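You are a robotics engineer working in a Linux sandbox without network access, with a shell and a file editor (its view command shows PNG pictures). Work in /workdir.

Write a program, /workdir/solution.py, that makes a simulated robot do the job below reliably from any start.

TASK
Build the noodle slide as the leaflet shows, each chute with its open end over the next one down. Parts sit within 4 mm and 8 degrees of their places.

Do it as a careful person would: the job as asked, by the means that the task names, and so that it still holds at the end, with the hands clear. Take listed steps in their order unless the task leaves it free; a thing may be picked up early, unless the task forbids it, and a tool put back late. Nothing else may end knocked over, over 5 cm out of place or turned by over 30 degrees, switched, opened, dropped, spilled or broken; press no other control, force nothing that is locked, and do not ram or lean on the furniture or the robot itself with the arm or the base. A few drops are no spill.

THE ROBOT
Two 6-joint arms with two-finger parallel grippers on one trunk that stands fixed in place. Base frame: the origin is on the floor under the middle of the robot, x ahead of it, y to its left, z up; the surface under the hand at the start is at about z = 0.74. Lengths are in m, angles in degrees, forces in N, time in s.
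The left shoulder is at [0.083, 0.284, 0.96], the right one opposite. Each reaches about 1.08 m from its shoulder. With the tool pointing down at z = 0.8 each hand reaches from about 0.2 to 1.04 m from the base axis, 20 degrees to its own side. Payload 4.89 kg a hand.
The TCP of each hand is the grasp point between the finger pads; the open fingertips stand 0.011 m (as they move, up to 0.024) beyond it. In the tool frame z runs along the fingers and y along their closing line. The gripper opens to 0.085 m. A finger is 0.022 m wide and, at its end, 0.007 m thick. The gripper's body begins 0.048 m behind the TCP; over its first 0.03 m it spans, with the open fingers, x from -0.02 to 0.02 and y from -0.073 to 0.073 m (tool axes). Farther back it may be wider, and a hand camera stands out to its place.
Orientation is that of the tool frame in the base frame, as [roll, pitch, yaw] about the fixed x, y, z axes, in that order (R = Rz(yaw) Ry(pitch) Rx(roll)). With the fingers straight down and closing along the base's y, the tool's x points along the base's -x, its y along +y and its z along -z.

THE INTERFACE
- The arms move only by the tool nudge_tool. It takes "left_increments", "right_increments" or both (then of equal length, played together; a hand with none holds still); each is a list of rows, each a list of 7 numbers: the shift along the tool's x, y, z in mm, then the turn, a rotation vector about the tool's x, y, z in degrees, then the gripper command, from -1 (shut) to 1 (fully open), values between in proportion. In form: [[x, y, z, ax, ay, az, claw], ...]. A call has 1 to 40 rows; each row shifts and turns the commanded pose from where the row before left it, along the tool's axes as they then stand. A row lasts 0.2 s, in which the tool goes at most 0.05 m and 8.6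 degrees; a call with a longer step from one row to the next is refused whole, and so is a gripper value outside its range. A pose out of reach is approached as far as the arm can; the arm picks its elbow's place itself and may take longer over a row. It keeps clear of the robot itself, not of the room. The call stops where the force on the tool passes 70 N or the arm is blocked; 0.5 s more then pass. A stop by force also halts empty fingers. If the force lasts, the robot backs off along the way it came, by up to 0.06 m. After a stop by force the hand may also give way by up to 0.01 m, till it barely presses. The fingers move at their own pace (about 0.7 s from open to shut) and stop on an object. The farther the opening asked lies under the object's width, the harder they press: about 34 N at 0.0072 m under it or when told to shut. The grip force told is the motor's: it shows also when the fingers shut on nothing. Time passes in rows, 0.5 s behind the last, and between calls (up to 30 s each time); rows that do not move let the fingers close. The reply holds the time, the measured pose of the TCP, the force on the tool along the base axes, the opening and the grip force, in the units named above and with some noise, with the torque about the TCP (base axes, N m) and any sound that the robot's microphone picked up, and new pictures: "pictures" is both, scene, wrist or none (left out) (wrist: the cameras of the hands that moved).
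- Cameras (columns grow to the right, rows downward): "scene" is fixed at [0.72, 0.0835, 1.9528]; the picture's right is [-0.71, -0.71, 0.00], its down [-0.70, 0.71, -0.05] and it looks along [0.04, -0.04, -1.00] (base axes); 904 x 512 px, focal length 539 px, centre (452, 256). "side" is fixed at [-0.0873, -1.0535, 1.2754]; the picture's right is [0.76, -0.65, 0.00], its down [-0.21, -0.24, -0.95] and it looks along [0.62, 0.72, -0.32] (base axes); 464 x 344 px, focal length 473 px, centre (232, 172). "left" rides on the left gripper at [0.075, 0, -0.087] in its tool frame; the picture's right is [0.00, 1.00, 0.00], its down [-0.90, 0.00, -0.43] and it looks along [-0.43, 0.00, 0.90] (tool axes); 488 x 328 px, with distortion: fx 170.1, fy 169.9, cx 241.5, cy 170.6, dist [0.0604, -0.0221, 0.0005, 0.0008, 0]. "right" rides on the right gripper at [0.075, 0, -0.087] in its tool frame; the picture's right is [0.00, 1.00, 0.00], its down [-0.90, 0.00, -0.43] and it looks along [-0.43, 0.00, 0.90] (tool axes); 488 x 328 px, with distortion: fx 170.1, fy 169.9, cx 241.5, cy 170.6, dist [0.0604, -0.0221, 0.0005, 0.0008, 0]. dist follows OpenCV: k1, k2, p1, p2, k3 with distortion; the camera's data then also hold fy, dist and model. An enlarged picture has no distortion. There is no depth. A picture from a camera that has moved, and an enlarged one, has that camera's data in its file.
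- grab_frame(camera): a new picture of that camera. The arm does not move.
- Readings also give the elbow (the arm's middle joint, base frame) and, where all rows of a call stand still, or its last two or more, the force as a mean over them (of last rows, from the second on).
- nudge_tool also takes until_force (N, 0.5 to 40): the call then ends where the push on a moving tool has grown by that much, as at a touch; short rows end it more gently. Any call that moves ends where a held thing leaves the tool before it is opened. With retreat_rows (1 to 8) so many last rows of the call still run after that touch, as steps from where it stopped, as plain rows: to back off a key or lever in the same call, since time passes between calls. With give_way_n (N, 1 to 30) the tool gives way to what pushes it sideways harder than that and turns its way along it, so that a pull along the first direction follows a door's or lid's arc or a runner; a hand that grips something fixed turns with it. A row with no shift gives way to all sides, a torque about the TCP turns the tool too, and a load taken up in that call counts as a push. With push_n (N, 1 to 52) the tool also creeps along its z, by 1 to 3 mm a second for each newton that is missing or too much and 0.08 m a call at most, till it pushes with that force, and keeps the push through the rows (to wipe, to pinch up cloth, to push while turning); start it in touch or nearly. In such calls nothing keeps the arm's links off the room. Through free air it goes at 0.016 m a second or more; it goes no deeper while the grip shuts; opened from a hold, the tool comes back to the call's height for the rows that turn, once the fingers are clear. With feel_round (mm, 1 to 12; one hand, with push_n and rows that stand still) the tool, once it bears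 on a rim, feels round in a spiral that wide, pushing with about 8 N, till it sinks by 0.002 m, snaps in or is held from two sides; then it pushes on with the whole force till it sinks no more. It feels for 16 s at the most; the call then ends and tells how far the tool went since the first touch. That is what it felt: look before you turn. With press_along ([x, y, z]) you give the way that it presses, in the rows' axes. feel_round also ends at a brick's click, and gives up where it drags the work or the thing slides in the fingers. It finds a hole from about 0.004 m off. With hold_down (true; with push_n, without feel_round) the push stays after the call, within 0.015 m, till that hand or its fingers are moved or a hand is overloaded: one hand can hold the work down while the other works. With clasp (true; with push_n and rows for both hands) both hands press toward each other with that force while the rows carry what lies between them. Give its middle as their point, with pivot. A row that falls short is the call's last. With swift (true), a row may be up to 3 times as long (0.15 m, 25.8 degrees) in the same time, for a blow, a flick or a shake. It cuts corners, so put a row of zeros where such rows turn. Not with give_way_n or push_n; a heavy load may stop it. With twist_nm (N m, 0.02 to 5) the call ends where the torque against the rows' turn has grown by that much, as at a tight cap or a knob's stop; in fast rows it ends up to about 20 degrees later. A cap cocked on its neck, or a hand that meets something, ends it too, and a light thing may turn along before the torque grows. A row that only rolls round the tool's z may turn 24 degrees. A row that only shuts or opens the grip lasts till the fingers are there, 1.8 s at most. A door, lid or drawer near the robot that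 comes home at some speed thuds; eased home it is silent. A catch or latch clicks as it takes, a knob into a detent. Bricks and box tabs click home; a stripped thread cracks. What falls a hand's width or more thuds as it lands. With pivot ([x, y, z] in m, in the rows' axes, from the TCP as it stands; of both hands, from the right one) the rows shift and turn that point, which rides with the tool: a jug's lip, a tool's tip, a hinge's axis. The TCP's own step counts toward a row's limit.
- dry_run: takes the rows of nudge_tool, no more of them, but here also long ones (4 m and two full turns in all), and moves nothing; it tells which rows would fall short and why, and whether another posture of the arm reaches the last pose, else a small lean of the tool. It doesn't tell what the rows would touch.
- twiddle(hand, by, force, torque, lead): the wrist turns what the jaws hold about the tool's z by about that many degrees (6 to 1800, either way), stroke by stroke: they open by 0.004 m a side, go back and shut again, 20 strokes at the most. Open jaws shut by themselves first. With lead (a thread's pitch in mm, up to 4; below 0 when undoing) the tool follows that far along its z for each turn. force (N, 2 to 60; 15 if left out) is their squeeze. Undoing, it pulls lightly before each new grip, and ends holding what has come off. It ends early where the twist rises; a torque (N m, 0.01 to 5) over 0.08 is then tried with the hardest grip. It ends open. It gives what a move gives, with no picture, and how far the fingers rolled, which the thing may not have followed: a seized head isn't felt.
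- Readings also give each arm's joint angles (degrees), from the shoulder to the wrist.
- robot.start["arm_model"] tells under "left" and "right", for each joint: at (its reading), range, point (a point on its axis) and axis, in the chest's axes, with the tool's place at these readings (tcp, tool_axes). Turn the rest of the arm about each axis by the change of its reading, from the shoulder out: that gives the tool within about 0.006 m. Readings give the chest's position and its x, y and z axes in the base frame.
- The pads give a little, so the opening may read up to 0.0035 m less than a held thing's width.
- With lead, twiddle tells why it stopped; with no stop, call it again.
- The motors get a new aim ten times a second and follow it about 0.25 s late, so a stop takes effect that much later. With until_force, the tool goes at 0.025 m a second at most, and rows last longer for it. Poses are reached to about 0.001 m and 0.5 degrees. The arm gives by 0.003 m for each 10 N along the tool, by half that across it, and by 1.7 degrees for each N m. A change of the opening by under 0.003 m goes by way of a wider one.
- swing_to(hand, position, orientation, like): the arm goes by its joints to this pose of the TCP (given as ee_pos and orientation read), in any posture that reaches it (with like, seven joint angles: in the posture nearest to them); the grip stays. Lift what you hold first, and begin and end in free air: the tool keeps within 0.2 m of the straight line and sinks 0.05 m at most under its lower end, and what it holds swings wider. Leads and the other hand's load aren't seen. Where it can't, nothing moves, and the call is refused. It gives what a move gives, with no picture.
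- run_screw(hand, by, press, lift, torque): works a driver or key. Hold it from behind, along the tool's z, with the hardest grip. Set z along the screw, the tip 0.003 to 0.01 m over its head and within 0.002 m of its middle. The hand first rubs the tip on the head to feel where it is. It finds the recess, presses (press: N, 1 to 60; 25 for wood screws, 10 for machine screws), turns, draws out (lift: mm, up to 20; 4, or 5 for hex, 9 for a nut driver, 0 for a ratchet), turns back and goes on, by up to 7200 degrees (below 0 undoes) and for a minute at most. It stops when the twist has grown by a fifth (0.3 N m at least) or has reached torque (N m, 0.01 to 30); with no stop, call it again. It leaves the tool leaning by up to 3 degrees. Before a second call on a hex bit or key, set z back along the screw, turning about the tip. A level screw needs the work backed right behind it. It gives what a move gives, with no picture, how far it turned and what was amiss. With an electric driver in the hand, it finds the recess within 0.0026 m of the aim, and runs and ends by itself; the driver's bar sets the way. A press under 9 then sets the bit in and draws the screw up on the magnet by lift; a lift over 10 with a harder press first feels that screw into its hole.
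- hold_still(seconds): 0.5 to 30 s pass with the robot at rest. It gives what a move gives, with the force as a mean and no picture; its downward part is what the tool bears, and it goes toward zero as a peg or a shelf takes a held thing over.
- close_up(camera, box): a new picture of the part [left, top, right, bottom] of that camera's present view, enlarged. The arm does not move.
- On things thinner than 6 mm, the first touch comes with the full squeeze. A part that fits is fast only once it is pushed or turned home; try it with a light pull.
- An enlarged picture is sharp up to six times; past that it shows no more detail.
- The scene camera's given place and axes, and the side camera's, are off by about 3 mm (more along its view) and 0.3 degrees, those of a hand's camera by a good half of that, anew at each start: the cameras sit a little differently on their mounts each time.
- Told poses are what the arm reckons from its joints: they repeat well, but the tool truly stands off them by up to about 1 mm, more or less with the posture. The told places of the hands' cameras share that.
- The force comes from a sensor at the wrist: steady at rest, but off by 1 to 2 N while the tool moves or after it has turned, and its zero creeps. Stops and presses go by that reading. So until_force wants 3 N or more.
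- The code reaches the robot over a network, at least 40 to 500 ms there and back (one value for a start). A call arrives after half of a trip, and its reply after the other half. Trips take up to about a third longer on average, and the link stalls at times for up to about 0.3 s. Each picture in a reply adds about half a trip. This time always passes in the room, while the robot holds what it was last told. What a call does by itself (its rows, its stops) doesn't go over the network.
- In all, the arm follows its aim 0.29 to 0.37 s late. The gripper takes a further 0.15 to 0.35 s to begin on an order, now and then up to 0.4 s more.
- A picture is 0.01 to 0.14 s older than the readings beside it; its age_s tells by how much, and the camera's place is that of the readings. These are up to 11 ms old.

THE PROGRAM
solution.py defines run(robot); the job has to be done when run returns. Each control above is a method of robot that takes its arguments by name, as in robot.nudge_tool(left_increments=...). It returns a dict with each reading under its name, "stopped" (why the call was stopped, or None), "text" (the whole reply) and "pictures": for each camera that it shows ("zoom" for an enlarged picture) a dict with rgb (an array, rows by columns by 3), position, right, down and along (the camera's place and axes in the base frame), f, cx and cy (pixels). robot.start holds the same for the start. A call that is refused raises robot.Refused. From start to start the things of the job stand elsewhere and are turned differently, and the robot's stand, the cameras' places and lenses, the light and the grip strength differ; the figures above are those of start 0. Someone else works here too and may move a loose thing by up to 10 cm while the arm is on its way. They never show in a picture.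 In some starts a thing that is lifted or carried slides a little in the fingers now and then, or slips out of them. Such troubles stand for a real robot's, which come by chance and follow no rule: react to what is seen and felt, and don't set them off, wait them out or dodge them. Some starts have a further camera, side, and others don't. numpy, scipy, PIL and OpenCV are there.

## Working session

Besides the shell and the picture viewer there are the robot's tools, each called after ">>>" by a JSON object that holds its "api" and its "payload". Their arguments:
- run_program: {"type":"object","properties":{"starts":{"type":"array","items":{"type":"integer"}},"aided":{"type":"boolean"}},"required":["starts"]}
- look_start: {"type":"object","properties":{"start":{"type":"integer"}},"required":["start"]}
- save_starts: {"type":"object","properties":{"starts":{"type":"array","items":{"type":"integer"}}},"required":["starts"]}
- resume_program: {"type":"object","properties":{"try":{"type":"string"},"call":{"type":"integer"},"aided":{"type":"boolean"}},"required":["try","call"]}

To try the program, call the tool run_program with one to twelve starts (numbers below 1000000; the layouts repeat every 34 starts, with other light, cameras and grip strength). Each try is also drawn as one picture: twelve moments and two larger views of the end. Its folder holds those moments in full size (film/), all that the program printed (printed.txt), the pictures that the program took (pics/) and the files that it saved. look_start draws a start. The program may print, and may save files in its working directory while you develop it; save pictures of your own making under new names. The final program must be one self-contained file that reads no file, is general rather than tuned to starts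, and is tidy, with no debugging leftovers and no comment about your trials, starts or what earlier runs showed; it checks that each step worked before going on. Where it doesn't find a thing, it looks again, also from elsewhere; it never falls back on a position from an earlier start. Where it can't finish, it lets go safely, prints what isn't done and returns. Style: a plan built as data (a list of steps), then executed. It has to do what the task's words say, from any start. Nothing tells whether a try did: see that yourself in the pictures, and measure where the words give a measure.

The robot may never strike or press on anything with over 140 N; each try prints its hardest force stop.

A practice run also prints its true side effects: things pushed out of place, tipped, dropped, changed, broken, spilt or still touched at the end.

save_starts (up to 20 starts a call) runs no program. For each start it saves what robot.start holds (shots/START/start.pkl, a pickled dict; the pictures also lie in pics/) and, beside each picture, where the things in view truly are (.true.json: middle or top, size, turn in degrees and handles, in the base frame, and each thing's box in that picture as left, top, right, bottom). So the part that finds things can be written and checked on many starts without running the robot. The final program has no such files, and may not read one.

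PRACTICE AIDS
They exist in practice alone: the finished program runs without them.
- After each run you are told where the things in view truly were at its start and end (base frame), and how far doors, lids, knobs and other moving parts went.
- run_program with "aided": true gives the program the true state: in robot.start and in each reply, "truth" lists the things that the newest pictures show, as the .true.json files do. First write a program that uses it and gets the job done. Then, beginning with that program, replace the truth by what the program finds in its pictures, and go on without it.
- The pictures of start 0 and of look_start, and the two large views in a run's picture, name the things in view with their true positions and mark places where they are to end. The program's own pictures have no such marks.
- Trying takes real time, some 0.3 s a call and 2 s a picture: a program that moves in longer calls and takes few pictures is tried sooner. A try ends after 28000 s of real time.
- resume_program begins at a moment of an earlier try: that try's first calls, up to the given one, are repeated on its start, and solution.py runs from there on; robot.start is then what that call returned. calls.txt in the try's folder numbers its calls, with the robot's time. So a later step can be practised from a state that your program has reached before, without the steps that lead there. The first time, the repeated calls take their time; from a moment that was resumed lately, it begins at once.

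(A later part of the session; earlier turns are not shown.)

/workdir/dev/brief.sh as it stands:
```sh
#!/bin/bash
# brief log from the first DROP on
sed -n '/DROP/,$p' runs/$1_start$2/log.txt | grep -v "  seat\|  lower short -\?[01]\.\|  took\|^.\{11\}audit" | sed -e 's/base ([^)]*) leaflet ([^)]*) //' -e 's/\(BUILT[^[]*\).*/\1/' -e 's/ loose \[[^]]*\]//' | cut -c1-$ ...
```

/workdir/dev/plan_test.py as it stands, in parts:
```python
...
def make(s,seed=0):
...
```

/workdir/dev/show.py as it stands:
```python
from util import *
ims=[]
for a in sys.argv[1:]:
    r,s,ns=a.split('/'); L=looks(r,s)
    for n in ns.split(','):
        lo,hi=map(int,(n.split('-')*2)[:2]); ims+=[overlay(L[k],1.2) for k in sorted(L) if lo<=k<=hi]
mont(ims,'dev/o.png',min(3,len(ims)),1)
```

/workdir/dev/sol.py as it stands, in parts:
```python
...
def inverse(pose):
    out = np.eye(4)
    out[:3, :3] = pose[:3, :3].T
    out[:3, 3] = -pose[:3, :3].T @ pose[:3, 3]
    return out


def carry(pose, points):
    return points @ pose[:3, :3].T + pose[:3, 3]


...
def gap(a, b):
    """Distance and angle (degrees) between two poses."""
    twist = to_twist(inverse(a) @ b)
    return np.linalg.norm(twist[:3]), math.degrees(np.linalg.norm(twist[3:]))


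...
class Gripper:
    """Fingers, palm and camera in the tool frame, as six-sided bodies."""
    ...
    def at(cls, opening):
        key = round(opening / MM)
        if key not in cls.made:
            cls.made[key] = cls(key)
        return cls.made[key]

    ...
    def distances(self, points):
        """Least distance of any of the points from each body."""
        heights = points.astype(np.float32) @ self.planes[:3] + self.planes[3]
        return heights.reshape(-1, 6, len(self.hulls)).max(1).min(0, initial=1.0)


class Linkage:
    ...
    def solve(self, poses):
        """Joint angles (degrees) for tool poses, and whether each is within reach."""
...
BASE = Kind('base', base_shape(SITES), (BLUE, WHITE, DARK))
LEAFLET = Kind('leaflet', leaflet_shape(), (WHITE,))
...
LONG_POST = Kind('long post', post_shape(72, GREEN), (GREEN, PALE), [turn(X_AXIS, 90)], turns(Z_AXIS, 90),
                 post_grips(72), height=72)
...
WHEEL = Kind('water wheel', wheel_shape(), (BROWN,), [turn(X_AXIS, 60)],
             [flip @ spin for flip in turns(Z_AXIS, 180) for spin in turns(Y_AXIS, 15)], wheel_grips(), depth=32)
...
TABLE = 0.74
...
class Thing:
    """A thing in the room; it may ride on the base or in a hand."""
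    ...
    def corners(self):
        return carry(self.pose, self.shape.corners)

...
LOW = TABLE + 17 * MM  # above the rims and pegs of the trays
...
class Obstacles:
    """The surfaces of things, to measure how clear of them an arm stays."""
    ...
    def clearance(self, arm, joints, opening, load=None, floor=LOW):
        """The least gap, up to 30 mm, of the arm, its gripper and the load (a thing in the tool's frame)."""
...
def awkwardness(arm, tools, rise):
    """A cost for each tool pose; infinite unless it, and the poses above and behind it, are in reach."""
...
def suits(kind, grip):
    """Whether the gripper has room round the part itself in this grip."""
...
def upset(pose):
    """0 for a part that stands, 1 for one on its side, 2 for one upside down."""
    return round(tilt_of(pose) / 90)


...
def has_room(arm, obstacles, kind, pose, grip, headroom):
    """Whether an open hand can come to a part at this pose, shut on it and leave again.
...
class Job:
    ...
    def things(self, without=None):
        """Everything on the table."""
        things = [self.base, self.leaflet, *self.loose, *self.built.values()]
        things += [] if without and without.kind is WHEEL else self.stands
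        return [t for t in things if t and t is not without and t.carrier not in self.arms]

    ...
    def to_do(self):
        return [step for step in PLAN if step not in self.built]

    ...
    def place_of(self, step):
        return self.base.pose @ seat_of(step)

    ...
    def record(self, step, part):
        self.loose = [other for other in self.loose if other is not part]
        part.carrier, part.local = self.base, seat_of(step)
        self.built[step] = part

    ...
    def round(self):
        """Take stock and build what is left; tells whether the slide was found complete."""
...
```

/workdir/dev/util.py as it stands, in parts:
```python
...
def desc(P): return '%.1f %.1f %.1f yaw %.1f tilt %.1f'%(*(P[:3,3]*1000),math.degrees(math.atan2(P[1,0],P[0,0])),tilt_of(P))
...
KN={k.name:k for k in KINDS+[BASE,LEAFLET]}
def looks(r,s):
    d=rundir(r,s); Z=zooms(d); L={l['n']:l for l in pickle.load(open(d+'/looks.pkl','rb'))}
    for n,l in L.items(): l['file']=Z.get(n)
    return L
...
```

View /workdir/dev/o.png

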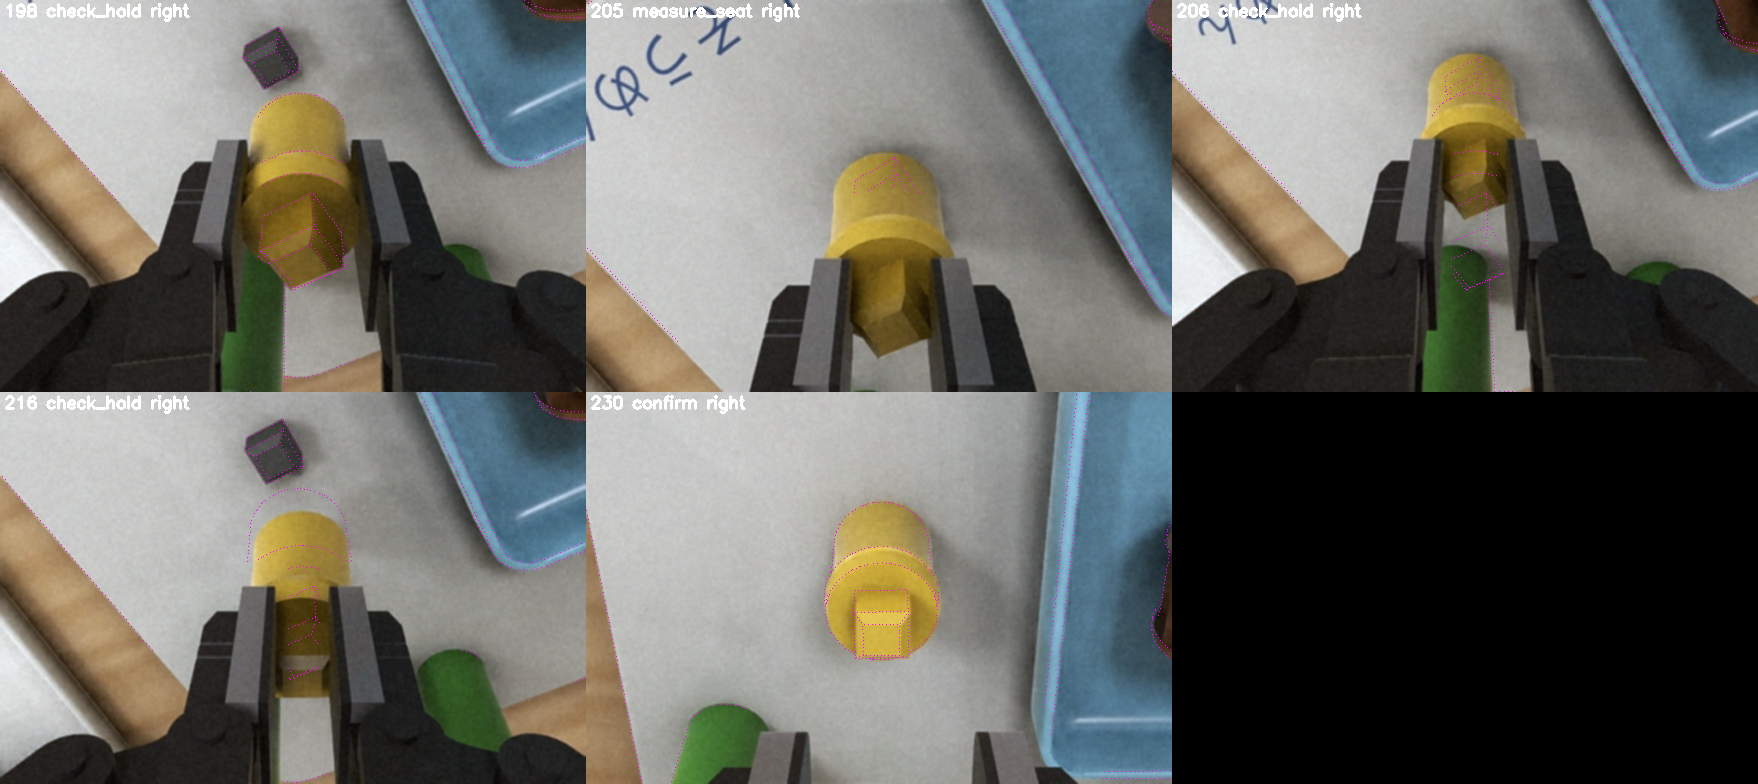

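```bash
cd /workdir; cat dev/plan_test.py dev/drop_test.py; cat dev/sub.py; for s in 72 74 77; do echo == $s; dev/brief.sh 018 $s 230 | tail -12; done
```

```text
from util import *
import time,types
TN={'long post':LONG_POST,'short post':SHORT_POST,'chute':CHUTE,'spout':SPOUT,'water wheel':WHEEL,'noodle slide base':BASE}
def world(s):
    f=f'/workdir/dev/w{s}.pkl'
    st=pickle.load(open(f'/workdir/shots/{s}/start.pkl','rb')); v=View(st['pictures']['scene']); v.balance(FOREGROUND)
    if not os.path.exists(f):
        T=find_table(v); out=[]
        for t in truth(s):
            k=TN[t['name']]; out.append((k.name,at(*t['centre'],t['yaw'])@turn(Y_AXIS,-t['tilt'] if k is CHUTE else 0)@shift(*-k.shape.middle)))
        l=find_large(v,LEAFLET,T); out.append(('leaflet',l))
        F=find_parts(v,[CUP],T,v.paint(np.zeros_like(v.blind),LEAFLET.shape.hulls,l),lambda p:TABLE+.002)
        out.append(('cup',max(F,key=lambda f:f[0])[2])); pickle.dump((T,out),open(f,'wb'))
    T,out=pickle.load(open(f,'rb'))
    return st,v,T,[Thing(KN[n],P) for n,P in out]
def why(job,part,goals):
    k=part.kind; O=Obstacles(job.things(part)); print('  ',k.name,desc(part.pose),'->',desc(goals[0]))
    for label,poses in (('take',[part.pose]),('give',goals[:4])):
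      for arm in job.arms:
        R=collections.Counter()
        for P in poses:
            c=awkwardness(arm,P@k.grip_poses,k.depth+.015)
            for i in np.nonzero(np.isfinite(c))[0]:
                g=k.grips[i]; T=P@g.pose
                if not suits(k,g): R['self']+=1; continue
                if has_room(arm,O,k,P,g,0): R['OK']+=1; R['min']=min(R.get('min',99),round(c[i]+g.cost,1)); continue
                q=arm.linkage.solve(T)[0]; G=Gripper.at(g.opening); d=G.distances(carry(inverse(T),O.points))
                if d.min()<.003: R['body%d'%(d.argmin()//2)]+=1
                elif carry(T,G.corners)[:,2].min()<LOW+.001: R['floor']+=1
                elif O.clearance(arm,q,g.opening,floor=TABLE)<.003: R['link']+=1
                else: R['back']+=1
        print('     ',label,arm.side,dict(R))
class Sim(Job):
    def inspect(s,arm,part): part.inspected=True; return [0]
    def take(s,arm,part,grip,views):
        tool=part.pose@grip.pose; arm.opening=grip.opening; s.travel(arm,tool@BACKED_OFF); arm.follow([tool]); arm.opening=0; arm.width=grip.width
        if part.kind is WHEEL and not s.stands: s.stands.append(Thing(WHEEL,part.pose))
        part.ride_on(arm); arm.load,arm.grip=part,grip; s.lift(arm)
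        s.out.append('%s:%s%d%s'%(part.kind.name[:2],arm.side[0],180-tilt_of(tool),'/w%d/c%.0f'%(grip.width*1000,grip.cost) if grip.cost>1.5 else ''))
    def check_hold(s,arm): pass
    def examine(s,part): part.inspected=True; return True
    def measure_seat(s,arm,step): return s.place_of(step)
    def confirm(s,arm,step,part): s.record(step,part)
    def set_down(s,arm,stage): s.out[-1]+='>(%d,%d)'%tuple(stage[:2,3]*1000); Job.set_down(s,arm,stage)
    def is_bare(s,points):
        p=points.reshape(-1,3); ok=((p[:,:2]>s.table[0]+.015)&(p[:,:2]<s.table[1]-.015)).all(1)
        b=carry(inverse(s.base.pose),p); ok&=(abs(b[:,0])>.156)|(abs(b[:,1])>.108); ok&=p[:,0]<1.01
        for x,y in s.trays: ok&=(abs(p[:,0]-x)>.163)|(abs(p[:,1]-y)>.128)
        ok&=cKDTree(s.first).query(p[:,:2])[0]>.004
        return ok.reshape(points.shape[:-1])
def send(arm,twists,**k):
    for t in twists:
        arm.pose=arm.pose@from_twist(t)
        if not arm.linkage.solve(arm.pose)[1]:
            q=arm.linkage.solve(arm.pose)[0]
            if q[2]<3 or abs(q[5])>175: arm.bad=q.round()
    if arm.opening: arm.width=arm.opening
    return False
Arm.send=send
def make(s,seed=0):
    st,v,T,things=world(s); job=Sim(types.SimpleNamespace(start=st)); job.table=T; job.out=[]
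    job.base=[t for t in things if t.kind is BASE][0]; job.base.pose=levelled(job.base.pose,TABLE); job.leaflet=[t for t in things if t.kind is LEAFLET][0]
    job.loose=[t for t in things if t.kind.grips]; w=[t for t in things if t.kind is WHEEL][0].pose
    job.trays=[(T[0,0]+.21,T[0,1]+.26),(T[0,0]+.21,T[0,1]+.89)]
    for t in job.loose:
        if t.kind is CUP: t.pose=at(*t.pose[:2,3],.742)
    R=np.random.default_rng(seed*100+s)
    def clear(t):
        P=carry(t.pose,t.shape.cloud); O=Obstacles([u for u in job.things(t)]); b=carry(inverse(job.base.pose),P)
        return O.distance(P)>.012 and (t is job.base or not ((abs(b[:,0])<.16)&(abs(b[:,1])<.112)).any()) and P[:,0].min()>T[0,0] and not (lambda l:((l[:,0]>0)&(abs(l[:,1])<.22)).any())(carry(inverse(job.leaflet.pose),P))
    def rand(t):
        while 1:
            t.pose=at(R.uniform(T[0,0]+.03,T[0,0]+.5),R.uniform(T[0,1]+.05,T[0,1]+.6) if t.kind in(CHUTE,SPOUT) else R.uniform(T[0,1]+.55,T[0,1]+1.28),TABLE,R.uniform(0,360))
            if clear(t) and min(np.linalg.norm(t.pose[:2,3]-(.083,y)) for y in(.284,-.284))<1.0: break
    if seed:
        yaw=R.choice([-90,90,0,180],p=[.4,.2,.2,.2])+R.uniform(-6,6); flat=abs(math.sin(math.radians(yaw)))>.5
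        job.base.pose=at(T[0,0]+(R.uniform(.22,.285) if flat else R.uniform(.19,.23)),T[0,1]+.585+R.uniform(-.03,.03)*(1 if flat else 2.5),TABLE,yaw)
        job.leaflet.pose=shift(max(0,job.base.corners[:,0].max()+.012-job.leaflet.pose[0,3]))@job.leaflet.pose
    for k in KINDS:
        while job.missing(k): job.loose.append(Thing(k,np.eye(4))); rand(job.loose[-1])
    for t in job.loose:
        if seed and t.kind is not WHEEL and (not clear(t) or R.random()<.3): rand(t)
    job.first=np.concatenate([carry(t.pose,t.shape.cloud)[:,:2] for t in job.loose])
    for a in job.arms: a.pose=a.rest; a.wall=T[1,1]
    return job
def play(job,tag):
    t0=time.time(); step=None
    try:
        job.clear_round_slide(); job.out.append('|')
        for step in job.to_do(): job.do(step)
    except Setback as e:
        print(tag,'FAIL',e,step and step.site,'base',desc(job.base.pose),' '.join(job.out[-3:]))
        if os.environ.get('WHY') and step:
            for p in [p for p in job.loose if p.kind is step.kind][:2]: why(job,p,job.place_of(step)@step.kind.twins)
        return
    odd=[o for o in job.out if '/' in o or '>' in o or o=='|' or int(o[4:])>45]
    print(tag,'ok %.0fs'%(time.time()-t0),' '.join(odd),*[a.bad for a in job.arms if hasattr(a,'bad')],flush=True)
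if __name__=='__main__':
    for a in sys.argv[1:]:
        s,seed=map(int,(a+'.0').split('.')[:2]); play(make(s,seed),a)
from plan_test import *
def dropped(n,only=None,onbase=None):
    R=np.random.default_rng(n); job=make(n%20,0)
    k=R.choice([i for i,s in enumerate(PLAN) if only is None or s.kind.name.startswith(only)])
    for step in PLAN[:k]:
        c=[p for p in job.loose if p.kind is step.kind]; p=c[R.integers(len(c))]
        if p.kind is WHEEL: job.stands.append(Thing(WHEEL,p.pose))
        job.record(step,p)
    step=PLAN[k]; c=[p for p in job.loose if p.kind is step.kind]; p=c[R.integers(len(c))]; a=p.pose[:3,3].copy(); b=job.place_of(step)[:3,3]
    if p.kind is WHEEL: job.stands.append(Thing(WHEEL,p.pose))
    O=Obstacles([t for t in job.things(p)]); rests=p.kind.rests
    w={CHUTE:[0,.2,.3,.3,0,.2],SPOUT:[.1,.4,.4,.1],CUP:[.5,.5,0]}.get(p.kind,[.1,.9])
    r=rests[R.choice(len(rests),p=w)]
    for _ in range(3000):
        q=a+(b-a)*R.uniform(0,1)+R.normal(0,.05,3); rr=r@turn(Z_AXIS,R.uniform(0,360)) if p.kind.height else r
        on=job.on_base(q); p.pose=at(q[0],q[1],TABLE+(.016 if on else .001),R.uniform(0,360))@shift(*-carry(rr,p.shape.middle)[:2])@rr
        if onbase is not None and on!=onbase: continue
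        P=carry(p.pose,p.shape.cloud); P=P[P[:,2]>p.corners[:,2].min()+.005]; l=carry(inverse(job.leaflet.pose),P)
        if O.distance(P)>.0035 and P[:,0].min()>job.table[0,0] and not ((l[:,0]>0)&(abs(l[:,1])<.22)).any() and (on or not any(job.on_base(x) for x in P[::20])): return job,p,k
    return None,None,None
def go(n,only=None,onbase=None):
    job,p,k=dropped(n,only,onbase)
    if not job: return
    tag='%d k%d %s %s %s'%(n,k,p.kind.name,desc(p.pose),'BASE(%d,%d)'%tuple(carry(inverse(job.base.pose),p.middle)[:2]*1000) if job.on_base(p.middle) else '')
    t0=time.time(); errs=[]
    for rnd in range(3):
        try:
            job.free_hands(); job.clear_round_slide(); job.out.append('|')
            for step in job.to_do():
                job.do(step)
                if p not in job.loose and len(job.built)>k: break
            break
        except Setback as e: errs.append(str(e))
    odd=[o for o in job.out if '/' in o or '>' in o or o=='|' or int(o[4:])>45]
    print('FAIL' if len(errs)==3 else 'ok  ',tag,'%.0fs'%(time.time()-t0),errs[:2] or '',' '.join(odd)[:230],flush=True)
    if len(errs)==3 and os.environ.get('WHY'): why(job,p,job.place_of(job.to_do()[0])@p.kind.twins)
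if __name__=='__main__':
    only=sys.argv[1] if sys.argv[1]!='-' else None; ob={'b':True,'t':False,'-':None}[sys.argv[2]]
    for n in eval(sys.argv[3]): go(n,only,ob)
def sub(p,*pairs):
    s=open('/workdir/'+p).read()
    for a,b in pairs:
        assert s.count(a)==1,(p,a,s.count(a))
        s=s.replace(a,b)
    open('/workdir/'+p,'w').write(s)
def cut(p,a,b,new):
    s=open('/workdir/'+p).read(); assert s.count(a)==1,(p,a,s.count(a)); i=s.index(a); j=len(s) if b is None else s.index(b,i)
    open('/workdir/'+p,'w').write(s[:i]+new+s[j:])
== 72
 327   590 SETBACK no grip is free on a long post [] (802.1 -41.2 782.0 y-90.3 t0.1)
 335   590 survey 3s missing [] built 8 odd [('chute', '(1029.2 -362.6 745.2 y-175.9 t16.0)', 'ERR [-2.3 -1.6  1.5] y0.1 t16.0/16'), ('chute', '(749.0 -334.8 744.7 y-83.8 t16.6)', 'ERR [-3.7 -1.7 -0.9] y0.2 t16.6/0'), ('long post'
 335   590   choose 0.0s None
 335   590 take down False 8
 335   590   choose 0.1s None
 335   590 SETBACK no grip is free on a long post [] (802.1 -41.2 782.0 y-90.3 t0.1)
 343   590 survey 3s missing [] built 8 odd [('chute', '(1029.2 -362.6 745.2 y-175.9 t16.0)', 'ERR [-2.3 -1.6  1.5] y0.1 t16.0/16'), ('chute', '(749.0 -334.8 744.7 y-83.8 t16.6)', 'ERR [-3.7 -1.7 -0.9] y0.2 t16.6/0'), ('long post'
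 343   590   choose 0.0s None
 343   590 take down False 8
 343   590   choose 0.1s None
 343   590 SETBACK no grip is free on a long post [] (802.1 -41.2 782.0 y-90.3 t0.1)
 343   590 END cpu 76 built 8
== 74
 405   975 survey 3s missing [] built 8 odd [('long post', '(921.3 65.2 767.2 y65.1 t90.3)', 'ERR [ 0.4 -0.5 -0. ] y-1.9 t90.3/90')]
 405   975   choose 0.1s None
 405   975 take down False 8
 405   975   choose 0.1s None
 405   975 SETBACK no grip is free on a long post [] (921.3 65.2 767.2 y65.1 t90.3)
 419  1012   examine long post True 1 0.83 (921.4 65.2 767.2 y65.1 t90.3) ERR [ 0.5 -0.5 -0. ] y-1.9 t90.3/90
 419  1012 survey 3s missing [] built 8 odd [('long post', '(921.4 65.2 767.2 y65.1 t90.3)', 'ERR [ 0.5 -0.5 -0. ] y-1.9 t90.3/90')]
 419  1012   choose 0.0s None
 419  1012 take down False 8
 419  1012   choose 0.1s None
 419  1012 SETBACK no grip is free on a long post [] (921.4 65.2 767.2 y65.1 t90.3)
 420  1023 END cpu 92 built 8
== 77
 380   726   choose 0.0s None
 380   726   choose 0.1s None
 380   726   choose 0.1s None
 380   726   choose 0.0s None
 380   726 take down False 6
 380   726   choose 0.1s None
 380   726   choose 0.1s None
 380   726   choose 0.0s None
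 380   726 take down False 6
 380   726   choose 0.3s None
 380   726 SETBACK no grip is free on a long post [] (821.7 -86.3 781.9 y-92.7 t0.0)
 380   726 END cpu 103 built 6
```

```bash
cd /workdir/dev; cat > from_run.py <<'E'
from plan_test import *
def from_run(r,s,n=None):
    L=looks(r,s); l=L[max(k for k in L if n is None or k<=n)]
    job=make(s%34,0); job.loose=[]; job.built={}; job.stands=[]
    fixed=[]
    for name,P,role in l['things']:
        t=Thing(KN[name],P); t.inspected=True
        if t.kind is BASE: job.base=t
        elif t.kind is LEAFLET: job.leaflet=t
        elif role=='fixed': fixed.append(t)
        else: job.loose.append(t)
    for t in fixed:
        st=min((x for x in job.to_do() if x.kind is t.kind),key=lambda x:gap(job.place_of(x),t.pose)[0]); job.loose.append(t); job.record(st,t)
    return job
def why2(job,part,O):
    k=part.kind; P=part.pose; print('  ',k.name,desc(P),'middle',(part.middle*1000).round(),'leaflet',desc(job.leaflet.pose))
    for arm in job.arms:
        R=collections.Counter(); c=awkwardness(arm,P@k.grip_poses,k.depth+.015)
        for i in range(len(c)):
            g=k.grips[i]; T=P@g.pose
            if -T[2,2]<math.cos(math.radians(70)): continue
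            if not np.isfinite(c[i]): R['reach']+=1; continue
            if not suits(k,g): R['self']+=1; continue
            if has_room(arm,O,k,P,g,0): R['OK']+=1; R['min']=min(R.get('min',99),round(c[i]+g.cost/2,1)); continue
            q=arm.linkage.solve(T)[0]; G=Gripper.at(g.opening); d=G.distances(carry(inverse(T),O.points))
            if carry(T,Gripper.at(g.width).corners)[:,2].min()<max(TABLE,min(part.corners[:,2].min(),LOW-.002))+.003: R['floor']+=1
            elif d.min()<.003: R['body%d'%(d.argmin()//2)]+=1
            elif O.clearance(arm,q,g.opening,floor=TABLE)<.003: R['link']+=1
            else: R['back']+=1
        print('     ',arm.side,dict(R))
if __name__=='__main__':
    for s in (72,74,77):
        job=from_run(18,s); print(s,'base',desc(job.base.pose))
        for p in job.loose:
            if p.kind is LONG_POST and upset(p.pose):
                why2(job,p,Obstacles([t for t in job.things(p) if not t.kind.grips or t.kind is WHEEL]))
E
python3 from_run.py; sed -n '/^def base_shape/,$p' ../src/20_shapes.py
```

```text
72 base 832.0 -53.0 740.0 yaw -90.1 tilt 0.0
   long post 939.9 -8.2 756.0 yaw 91.3 tilt 90.5 middle [982.  -7. 756.] leaflet 1030.0 -66.1 744.3 yaw 2.6 tilt 1.1
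      left {'floor': 41, 'reach': 609, 'self': 12}
      right {'reach': 608, 'self': 14, 'floor': 40}
74 base 875.7 -53.5 740.0 yaw -91.1 tilt 0.0
   long post 921.3 65.2 767.2 yaw 65.1 tilt 90.3 middle [959.  48. 767.] leaflet 1042.3 -10.0 746.0 yaw -0.5 tilt 1.3
      left {'reach': 602, 'self': 16, 'floor': 48}
      right {'reach': 538, 'self': 10, 'floor': 114, 'body0': 2, 'body1': 2}
77 base 852.7 -99.5 739.9 yaw -92.2 tilt 0.0
   long post 959.4 -108.6 766.9 yaw 112.7 tilt 101.4 middle [999. -97. 759.] leaflet 1038.5 -79.0 744.8 yaw 0.8 tilt 1.3
      left {'reach': 588, 'floor': 6, 'self': 2}
      right {'reach': 554, 'floor': 18, 'self': 19, 'OK': 5, 'min': np.float64(1.5)}
   long post 985.3 35.0 753.5 yaw 5.6 tilt 90.6 middle [989.  -7. 753.] leaflet 1038.5 -79.0 744.8 yaw 0.8 tilt 1.3
      left {'reach': 550, 'self': 8, 'floor': 108}
      right {'reach': 486, 'floor': 174, 'self': 6}
   long post 1026.9 68.9 756.3 yaw 1.3 tilt 91.0 middle [1028.   27.  756.] leaflet 1038.5 -79.0 744.8 yaw 0.8 tilt 1.3
      left {'reach': 564, 'self': 6, 'floor': 96}
      right {'reach': 620, 'floor': 46}
def base_shape(sites):
    basin = [oblong(-146 + inset, 34 - inset, -101 + inset, 31 - inset, z, 12 - inset)
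             for inset, z in ((0, 12), (0, 36.5), (2.7, 36.5), (2.7, 16))]
    bodies = [solid([oblong(-154.5, 154.5, -106.5, 106.5, z, 17.5) for z in (0, 13.3)], WHITE), solid(basin, BLUE),
              turned([(37.9, 15), (37.9, 20.7), (34.2, 20.7), (34.2, 15.5)], BLUE, shift(*sites['ring'][:2]), 48)]
    bodies += [peg(*place, DARK) for site, place in sites.items() if site.endswith('peg')]
    forks = shift(*sites['forks'][:2])
    for ys in ((-19.5, -15.5), (15.5, 19.5)):
        bodies.append(block(-9, 9, *ys, 15, 39, BLUE, forks))
        bodies += [solid([oblong(*sorted((way * x, way * 9)), *ys, z) for x, z in ((3.4, 39), (3.4, 45), (6.9, 50))],
                         BLUE, forks) for way in (-1, 1)]
    return Shape(*bodies)


def leaflet_shape():
    card = solid([oblong(0, 297, -210, 210, z) for z in (-1, 0)], WHITE, shift(0, 0, 6) @ turn(Y_AXIS, -60))
    return Shape(card, spacing=9 * MM)
```

```bash
cd /workdir; python3 - <<'E'
import cv2,glob,numpy as np
ims=[]
for s in (72,74,77,78):
    fs=sorted(glob.glob(f'runs/018_start{s}/film/*.png')); print(fs[-3:])
E
```

```text
['runs/018_start72/film/09_519s.png', 'runs/018_start72/film/10_597s.png', 'runs/018_start72/film/11_618s.png']
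['runs/018_start74/film/09_802s.png', 'runs/018_start74/film/10_912s.png', 'runs/018_start74/film/11_1023s.png']
['runs/018_start77/film/09_727s.png', 'runs/018_start77/film/10_743s.png', 'runs/018_start77/film/11_761s.png']
['runs/018_start78/film/09_3423s.png', 'runs/018_start78/film/10_4089s.png', 'runs/018_start78/film/11_4734s.png']
```

```bash
cd /workdir; dev/brief.sh 018 78 150 | grep -v "inspect\|hold\|choose.*False)" | head -60; echo; echo ==73; dev/brief.sh 018 73 170 | grep -v "inspect" | head -70
```

```text
 404   817 DROP spout (927.9 -20.0 963.4 y-90.3 t0.2)
 405   818 SETBACK the spout is not in the fingers [] (675.7 -543.1 742.4 y-165.5 t0.0)
 423   868   examine spout True 1 0.71 (931.0 -144.8 768.8 y-56.9 t90.2) ERR [-0.2 -1.4 -0.7] y0.1 t90.2/90
 423   868 survey 3s missing [] built 15 odd [('spout', '(931.0 -144.8 768.8 y-56.9 t90.2)', 'ERR [-0.2 -1.4 -0.7] y0.1 t90.2/90')]
 423   868   choose 0.0s None
 423   868   choose 2.5s ('right', 'chute', '(913.3 -112.6 897.9 y-90.0 t0.0)', 'w40 c0.4 slant 17', '(1000.8 -606.1 740.0 y-165.0 t0.0)')
 425   875   choose 1.9s ('right', 'chute', '(913.4 -113.0 898.4 y-89.6 t0.0)', 'w40 c0.4 slant 17', '(1000.8 -606.1 740.0 y-165.0 t0.0)')
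 442   913   set down (1000.8 -606.1 740.0 y-165.0 t0.0)
 442   913 take down True 14
 442   913   choose 0.0s None
 442   913   choose 2.3s ('right', 'chute', '(913.3 -217.6 861.9 y-90.0 t0.0)', 'w40 c0.4 slant 8', '(880.8 -663.9 740.0 y165.0 t0.0)')
 444   920   choose 2.5s ('right', 'chute', '(913.8 -218.2 862.6 y-89.6 t0.0)', 'w40 c0.4 slant 8', '(880.8 -663.9 740.0 y165.0 t0.0)')
 461   959   set down (880.8 -663.9 740.0 y165.0 t0.0)
 461   959 take down True 13
 461   959   choose 0.4s None
 461   959   choose 1.9s ('right', 'chute', '(865.3 -277.7 825.9 y-180.0 t0.0)', 'w40 c0.0 slant 15', '(662.8 311.3 740.0 y-120.0 t0.0)')
 463   966   choose 1.7s ('right', 'chute', '(865.6 -277.7 826.3 y-179.6 t0.0)', 'w40 c0.0 slant 15', '(662.8 311.3 740.0 y-120.0 t0.0)')
 481  1007   set down (662.8 311.3 740.0 y-120.0 t0.0)
 481  1007 take down True 12
 481  1007   choose 0.2s None
 481  1007   choose 4.6s ('left', 'chute', '(801.3 -229.7 790.0 y90.0 t0.0)', 'w40 c0.4 slant 31', '(805.0 350.7 740.0 y-90.0 t0.0)')
 485  1032   choose 1.3s ('left', 'chute', '(801.8 -227.6 790.9 y89.6 t0.0)', 'w40 c0.4 slant 31', '(805.0 350.7 740.0 y-90.0 t0.0)')
 503  1076   set down (805.0 350.7 740.0 y-90.0 t0.0)
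 503  1076 take down True 11
 503  1076   choose 0.2s None
 503  1076   choose 2.0s ('right', 'short post', '(913.3 -217.6 825.9 y-90.0 t0.0)', 'w26 c0.4 slant 15', '(1005.0 -485.0 740.0 y-105.0 t0.0)')
 506  1090   choose 1.7s ('right', 'short post', '(912.6 -218.4 827.3 y-89.6 t0.1)', 'w26 c0.4 slant 15', '(1005.0 -485.0 740.0 y-135.0 t0.0)')
 523  1126   set down (1005.0 -485.0 740.0 y-135.0 t0.0)
 523  1126 take down True 10
 523  1126   choose 0.2s None
 523  1126   choose 2.6s ('left', 'short post', '(913.3 -20.6 897.9 y-90.0 t0.0)', 'w26 c0.4 slant 30', '(1005.0 155.0 740.0 y-135.0 t0.0)')
 526  1144   choose 1.1s ('left', 'short post', '(913.9 -19.6 898.6 y-90.4 t0.1)', 'w26 c0.4 slant 30', '(1005.0 155.0 740.0 y-135.0 t0.0)')
 543  1179   set down (1005.0 155.0 740.0 y-135.0 t0.0)
 543  1179 take down True 9
 543  1179   choose 0.2s None
 543  1179   choose 1.6s ('right', 'long post', '(913.3 -112.6 825.9 y-90.0 t0.0)', 'w26 c0.0 slant 15', '(765.0 -625.0 740.0 y165.0 t0.0)')
 546  1195   choose 1.1s ('right', 'long post', '(914.7 -112.3 824.7 y-89.2 t0.0)', 'w26 c0.0 slant 15', '(765.0 -625.0 740.0 y0.0 t0.0)')
 563  1233   set down (765.0 -625.0 740.0 y0.0 t0.0)
 563  1233 take down True 8
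 563  1233   choose 0.2s None
 563  1233   choose 1.9s ('right', 'long post', '(913.2 -20.6 825.9 y-90.0 t0.0)', 'w26 c0.0 slant 15', '(685.0 -625.0 740.0 y90.0 t0.0)')
 565  1242   choose 1.0s ('right', 'long post', '(914.5 -20.4 825.3 y-88.7 t0.1)', 'w26 c0.0 slant 15', '(685.0 -625.0 740.0 y90.0 t0.0)')
 582  1281   set down (685.0 -625.0 740.0 y90.0 t0.0)
 582  1281 take down True 7
 582  1281   choose 0.2s None
 582  1281   choose 3.6s ('left', 'short post', '(801.3 -229.7 754.0 y-90.0 t0.0)', 'w26 c0.4 slant 30', '(885.0 315.0 740.0 y0.0 t0.0)')
 586  1302   choose 1.1s ('left', 'short post', '(801.5 -228.0 754.5 y-0.8 t0.0)', 'w26 c0.4 slant 30', '(885.0 315.0 740.0 y0.0 t0.0)')
 603  1340   set down (885.0 315.0 740.0 y0.0 t0.0)
 603  1340 take down True 6
 603  1340   choose 0.2s None
 603  1340   choose 1.8s ('right', 'long post', '(865.3 -277.7 753.9 y-90.0 t0.0)', 'w26 c0.0 slant 45', '(665.0 435.0 740.0 y-45.0 t0.0)')
 606  1353   choose 1.6s ('right', 'long post', '(865.8 -277.5 753.7 y-88.7 t0.1)', 'w26 c0.0 slant 45', '(665.0 435.0 740.0 y-60.0 t0.0)')
 624  1395   set down (665.0 435.0 740.0 y-60.0 t0.0)
 624  1395 take down True 5
 624  1395   choose 0.2s None
 624  1395   choose 1.4s ('left', 'long post', '(913.3 -217.6 753.9 y-90.0 t0.0)', 'w26 c3.0 slant 45', '(1005.0 295.0 740.0 y0.0 t0.0)')
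 629  1419   choose 0.2s ('left', 'long post', '(915.4 -216.8 754.0 y-89.8 t0.0)', 'w26 c3.0 slant 45', '(1005.0 295.0 740.0 y0.0 t0.0)')
 646  1455   set down (1005.0 295.0 740.0 y0.0 t0.0)
 646  1455 take down True 4
 646  1455   choose 0.2s None

==73
 102   208 DROP long post (873.1 249.1 784.4 y2.5 t0.3)
 103   210 SETBACK the long post is not in the fingers [] (697.1 317.5 743.7 y3.0 t0.3)
 116   237 survey 2s missing [] built 2 odd [('chute', '(1019.2 -219.1 745.4 y175.3 t16.7)', 'ERR [-1.   0.   1.7] y-0.7 t16.7/16'), ('chute', '(989.4 -329.4 744.9 y-91.6
 116   237   choose 0.2s ('left', 'long post', '(915.4 294.3 741.9 y30.4 t0.0)', 'w26 c0.0 slant 15', False)
 118   248   choose 0.0s ('left', 'long post', '(914.2 293.8 743.6 y34.0 t0.1)', 'w26 c0.0 slant 15', False)
 130   267   hold [0.73, 0.73] False w25.7 [0.8 0.4 -0.1 | 0.4 0.0 -0.2] ERR [ 0.4 -1.  -0.3] y1.4 t0.2/1
 139   284 BUILT 3 long post first peg 
 139   284   choose 0.1s ('left', 'long post', '(803.8 287.5 741.9 y4.1 t0.1)', 'w26 c0.0 slant 15', False)
 141   288   choose 0.0s ('left', 'long post', '(803.1 286.8 744.0 y2.2 t0.1)', 'w26 c0.0 slant 15', False)
 153   311   hold [0.71, 0.72] False w25.7 [-0.1 0.4 0.4 | 0.4 0.1 0.4] ERR [-0.3 -1.6 -1.1] y0.8 t0.2/1
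 162   329 BUILT 3 long post second peg 
 162   329   choose 0.1s ('left', 'long post', '(816.8 373.0 741.9 y13.9 t0.1)', 'w26 c0.0 slant 30', False)
 164   335   choose 0.0s ('left', 'long post', '(815.1 373.2 742.8 y13.8 t0.0)', 'w26 c0.0 slant 30', False)
 173   358 DROP long post (948.5 -13.8 782.6 y2.2 t0.3)
 178   362   hold [0.11, 0.27] 0.4 w24.0 [13.5 -0.6 13.2 | -1.6 -20.7 -3.9] ERR [-3.4  2.5 13.8] y-1.3 t20.8/0
 178   362 SETBACK the long post cannot be put in place as it is held [0.11, 0.27, 0.25, 0.22] (957.7 -28.0 770.6 y7.7 t20.8)
 184   381 put away
 202   427   examine long post True 1 0.8 (701.2 18.4 753.4 y-6.4 t90.5) ERR [ 0.6 -0.4  0. ] y-0.4 t90.5/90
 202   427 survey 3s missing [] built 4 odd [('chute', '(1019.2 -219.1 745.4 y175.3 t16.7)', 'ERR [-1.   0.   1.7] y-0.7 t16.7/16'), ('chute', '(989.4 -329.4 744.9 y-91.6
 202   427   choose 0.1s ('right', 'long post', '(623.6 369.9 742.0 y-6.4 t0.1)', 'w26 c0.0 slant 30', False)
 204   439   choose 0.0s ('right', 'long post', '(621.8 369.3 739.7 y-10.5 t0.1)', 'w26 c0.0 slant 30', False)
 216   462   hold [0.87, 0.88] False w25.7 [-0.5 -0.2 0.4 | 0.2 -0.1 0.1] ERR [ 1.  -0.1  0.4] y-0.9 t0.1/0
 226   482 BUILT 3 long post third peg 
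 226   482   choose 0.1s ('left', 'long post', '(688.4 566.1 741.8 y-25.7 t0.1)', 'w26 c0.0 slant 15', False)
 229   494   choose 0.0s ('left', 'long post', '(685.1 566.9 740.5 y-25.3 t0.2)', 'w26 c0.0 slant 15', False)
 238   514    text: ['heard: thud']
 238   514 DROP long post (819.8 442.9 881.5 y-42.7 t0.7)
 239   516 SETBACK the long post is not in the fingers [] (685.1 566.9 740.5 y-25.3 t0.2)
 259   567   examine long post True 1 0.73 (787.2 457.7 756.1 y0.5 t89.9) ERR [ 0.5 -0.3 -0.9] y0.5 t89.9/90
 259   567 survey 4s missing [] built 5 odd [('chute', '(1019.2 -219.1 745.4 y175.3 t16.7)', 'ERR [-1.   0.   1.7] y-0.7 t16.7/16'), ('chute', '(989.4 -329.4 744.9 y-91.6
 259   567   choose 0.1s ('left', 'long post', '(725.9 396.5 741.9 y22.6 t0.1)', 'w26 c0.0 slant 30', False)
 261   576   choose 0.0s ('left', 'long post', '(724.2 395.5 744.1 y23.1 t0.2)', 'w26 c0.0 slant 30', False)
 273   601   hold [0.75, 0.72] False w25.9 [0.6 0.1 -0.9 | 0.2 0.3 0.7] ERR [-1.6 -1.9 -0.1] y0.7 t0.5/0
 282   619 BUILT 3 long post fourth peg 
 282   619   choose 0.1s ('left', 'short post', '(669.9 48.0 742.1 y15.4 t0.0)', 'w26 c0.0 slant 0', False)
 284   623   choose 0.0s ('left', 'short post', '(668.1 46.9 742.3 y23.8 t0.1)', 'w26 c0.0 slant 0', False)
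 293   644 DROP short post (832.5 -31.0 784.4 y2.6 t0.3)
 294   646 SETBACK the short post is not in the fingers [] (668.1 46.9 742.3 y23.8 t0.1)
 313   695   examine short post True 1 0.81 (840.4 -60.2 767.0 y103.1 t89.9) ERR [ 0.8 -0.7 -0. ] y0.1 t89.9/90
 313   695 survey 3s missing [] built 6 odd [('chute', '(1019.2 -219.1 745.4 y175.3 t16.7)', 'ERR [-1.   0.   1.7] y-0.7 t16.7/16'), ('chute', '(989.4 -329.4 744.9 y-91.6
 313   695   choose 0.5s ('right', 'short post', '(840.4 -60.2 767.0 y103.1 t89.9)', 'w26 c6.0 slant 2', '(865.0 -396.0 753.7 y-0.0 t90.0)')
 319   712   choose 0.2s ('right', 'short post', '(840.7 -60.3 766.8 y103.6 t90.3)', 'w26 c6.0 slant 0', '(865.0 -396.0 753.7 y-0.0 t90.0)')
 329   743   hold [0.75, 0.75] False w25.7 [0.4 -0.2 -1.1 | 0.0 0.6 0.1] ERR [ 0.9 -0.3  0.2] y-1.0 t90.3/90
 336   757   set down (865.0 -396.0 753.7 y-0.0 t90.0)
 336   757   choose 0.1s ('right', 'short post', '(648.7 205.0 742.0 y-0.5 t0.0)', 'w26 c0.0 slant 0', False)
 338   769   choose 0.0s ('right', 'short post', '(646.6 204.5 742.0 y34.7 t0.1)', 'w26 c0.0 slant 0', False)
 350   791   hold [0.69, 0.68] False w25.7 [-0.1 -0.4 0.5 | -0.1 0.0 -0.1] ERR [0.2 0.4 0.3] y-0.6 t0.1/0
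 359   809 BUILT 3 short post fifth peg 
 359   809   choose 0.1s ('left', 'long post', '(787.2 457.7 756.1 y0.5 t89.9)', 'w26 c3.0 slant 45', False)
 366   834   choose 0.0s ('left', 'long post', '(788.9 456.0 751.5 y-2.0 t88.0)', 'w26 c3.0 slant 43', False)
 375   860    text: ['heard: thud']
 375   860 DROP long post (789.1 456.1 946.4 y2.3 t92.7)
 376   862 SETBACK the long post is not in the fingers [] (788.8 456.0 751.6 y-1.8 t88.1)
 395   906   examine long post True 1 0.71 (786.0 480.9 757.2 y5.4 t90.6) ERR [ 0.   0.1 -0.2] y1.4 t90.6/90
 395   906 survey 3s missing [] built 7 odd [('chute', '(1019.2 -219.1 745.4 y175.3 t16.7)', 'ERR [-1.   0.   1.7] y-0.7 t16.7/16'), ('chute', '(989.4 -329.4 744.9 y-91.6
 395   906   choose 0.1s ('left', 'long post', '(786.0 480.9 757.2 y5.4 t90.6)', 'w26 c3.0 slant 46', False)
 401   926   choose 0.0s ('left', 'long post', '(788.4 479.2 752.0 y4.3 t88.1)', 'w26 c3.0 slant 43', False)
 413   956   hold [0.68, 0.72] 0.77 w25.7 [0.8 -0.8 -1.9 | -3.3 -1.1 -5.4] ERR [ 0.  -0.5 -1.5] y11.8 t2.1/2
 419   970   lower short 8.2 off [0.2 0.1 8.2 | -0.0 0.1 -0.1] F [0.1, -0.3, 2.8]
 424   974   hold [0.72, 0.68] False w25.7 [0.9 -0.7 -2.0 | -3.3 -1.2 -5.3] ERR [-0.3 -1.2 -1.8] y12.3 t0.4/2
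 430   986   lower short 8.1 off [0.8 -0.1 8.1 | -0.6 -0.1 0.1] F [-0.1, -0.3, 1.4]
 435   990   hold [0.71, 0.72] False w25.7 [0.9 -0.7 -2.0 | -3.3 -1.2 -5.4] ERR [ 0.  -0.5 -1.5] y12.0 t0.1/2
 440  1001   lower short 9.0 off [-0.6 -0.4 9.0 | -0.5 0.3 -0.2] F [-1.1, -0.8, 0.8]
 444  1008   lower short 10.5 off [0.1 0.4 10.5 | -0.3 -0.0 -0.3] F [-0.2, -0.2, 1.4]
 448  1016   lower short 10.5 off [-0.1 -0.2 10.5 | -0.3 -0.0 0.2] F [0.1, -0.4, 1.5]
 452  1023   lower short 10.3 off [0.2 -0.1 10.3 | -0.2 -0.1 -0.2] F [0.2, 0.8, 0.3]
 457  1033   lower short 8.0 off [0.4 0.1 8.0 | -0.1 -0.1 -0.1] F [1.2, -1.7, 1.3]
 462  1042   lower short 8.1 off [0.7 -0.1 8.1 | 0.1 -0.2 -0.1] F [-0.7, -0.1, 2.3]
 463  1044 SETBACK the long post does not go onto the first peg [] (939.1 185.5 855.5 y3.3 t0.1)
 469  1061 put away
```

```bash
cd /workdir; python3 dev/show.py 18/73/396-413,424; sed -n '/^def post_shape/,/^def /p;/^def peg/,/^def /p' src/20_shapes.py; dev/brief.sh 018 78 150 | grep -v "inspect\|hold\|choose.*False)" | sed -n 60,100p
```

```text
def peg(x, y, z, colour):
    return solid([oblong(x - half, x + half, y - half, y + half, z + level)
                  for half, level in ((6, 0), (6, 10), (4, 12))], colour)


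def post_shape(height, colour):
def post_shape(height, colour):
    profile = [(12.6, 0), (12.6, height - 8), (13.7, height - 7), (13, height - 6), (13, height)]
    return Shape(turned(profile, colour), peg(0, 0, height, colour))


def chute_shape():
 646  1455   choose 0.2s None
 646  1455   choose 1.7s ('left', 'long post', '(913.3 -112.6 753.9 y-90.0 t0.0)', 'w26 c0.0 slant 30', '(945.0 355.0 740.0 y0.0 t0.0)')
 648  1462   choose 0.6s ('left', 'long post', '(914.4 -111.1 753.5 y-90.5 t0.1)', 'w26 c0.0 slant 30', '(945.0 355.0 740.0 y0.0 t0.0)')
 665  1500   set down (945.0 355.0 740.0 y0.0 t0.0)
 665  1500 take down True 3
 665  1500   choose 0.4s None
 665  1500   choose 0.3s None
 665  1500 SETBACK no grip is free on a spout [] (944.3 355.0 768.6 y-0.4 t0.6)
 678  1529   examine spout True 1 0.79 (932.1 -144.3 768.8 y-57.4 t90.0) ERR [-0.3 -2.  -0.4] y0.6 t90.0/90
 678  1529 survey 2s missing [] built 3 odd [('spout', '(932.1 -144.3 768.8 y-57.4 t90.0)', 'ERR [-0.3 -2.  -0.4] y0.6 t90.0/90')]
 678  1529   choose 0.3s None
 701  1578 BUILT 3 long post second peg 
 724  1624 BUILT 3 long post third peg 
 748  1676 BUILT 3 long post fourth peg 
 771  1721 BUILT 3 short post fifth peg 
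 799  1784 BUILT 4 long post first peg 
 822  1829 BUILT 4 long post second peg 
 845  1872 BUILT 4 short post first peg 
 868  1919 BUILT 4 short post third peg 
 893  1977 BUILT 5 chute fifth peg 
 917  2029 BUILT 6 chute fourth peg 
 940  2073 BUILT 7 chute third peg 
 964  2126 BUILT 8 chute second peg 
 964  2126   choose 0.0s None
 964  2126 SETBACK no grip is free on a spout [] (913.1 -110.3 900.0 y-89.9 t1.0)
 977  2157   examine spout True 1 0.71 (933.7 -143.6 768.2 y-57.9 t90.8) ERR [ 0.1 -1.2 -0.9] y0.1 t90.8/90
 977  2157 survey 2s missing [] built 15 odd [('spout', '(933.7 -143.6 768.2 y-57.9 t90.8)', 'ERR [ 0.1 -1.2 -0.9] y0.1 t90.8/90')]
 977  2157   choose 0.0s None
 977  2157   choose 2.2s ('right', 'chute', '(913.4 -112.9 897.9 y-90.0 t0.0)', 'w40 c0.4 slant 17', '(1000.8 -606.1 740.0 y-165.0 t0.0)')
 979  2164   choose 1.8s ('right', 'chute', '(913.7 -113.3 898.3 y-89.8 t0.0)', 'w40 c0.4 slant 17', '(1000.8 -606.1 740.0 y-165.0 t0.0)')
 996  2201   set down (1000.8 -606.1 740.0 y-165.0 t0.0)
 996  2201 take down True 14
 996  2201   choose 0.0s None
 996  2201   choose 2.1s ('right', 'chute', '(913.4 -217.9 861.9 y-90.0 t0.0)', 'w40 c0.4 slant 8', '(880.8 -663.9 740.0 y165.0 t0.0)')
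 998  2208   choose 2.0s ('right', 'chute', '(913.0 -218.7 862.6 y-89.7 t0.0)', 'w40 c0.4 slant 8', '(880.8 -663.9 740.0 y165.0 t0.0)')
1015  2246   set down (880.8 -663.9 740.0 y165.0 t0.0)
1015  2246 take down True 13
1015  2246   choose 0.2s None
1015  2246   choose 1.7s ('right', 'chute', '(865.4 -277.9 825.9 y180.0 t0.0)', 'w40 c0.0 slant 15', '(662.8 311.3 740.0 y-120.0 t0.0)')
1017  2253   choose 1.6s ('right', 'chute', '(866.1 -278.1 826.3 y179.7 t0.0)', 'w40 c0.0 slant 15', '(662.8 311.3 740.0 y-120.0 t0.0)')
1035  2294   set down (662.8 311.3 740.0 y-120.0 t0.0)
```

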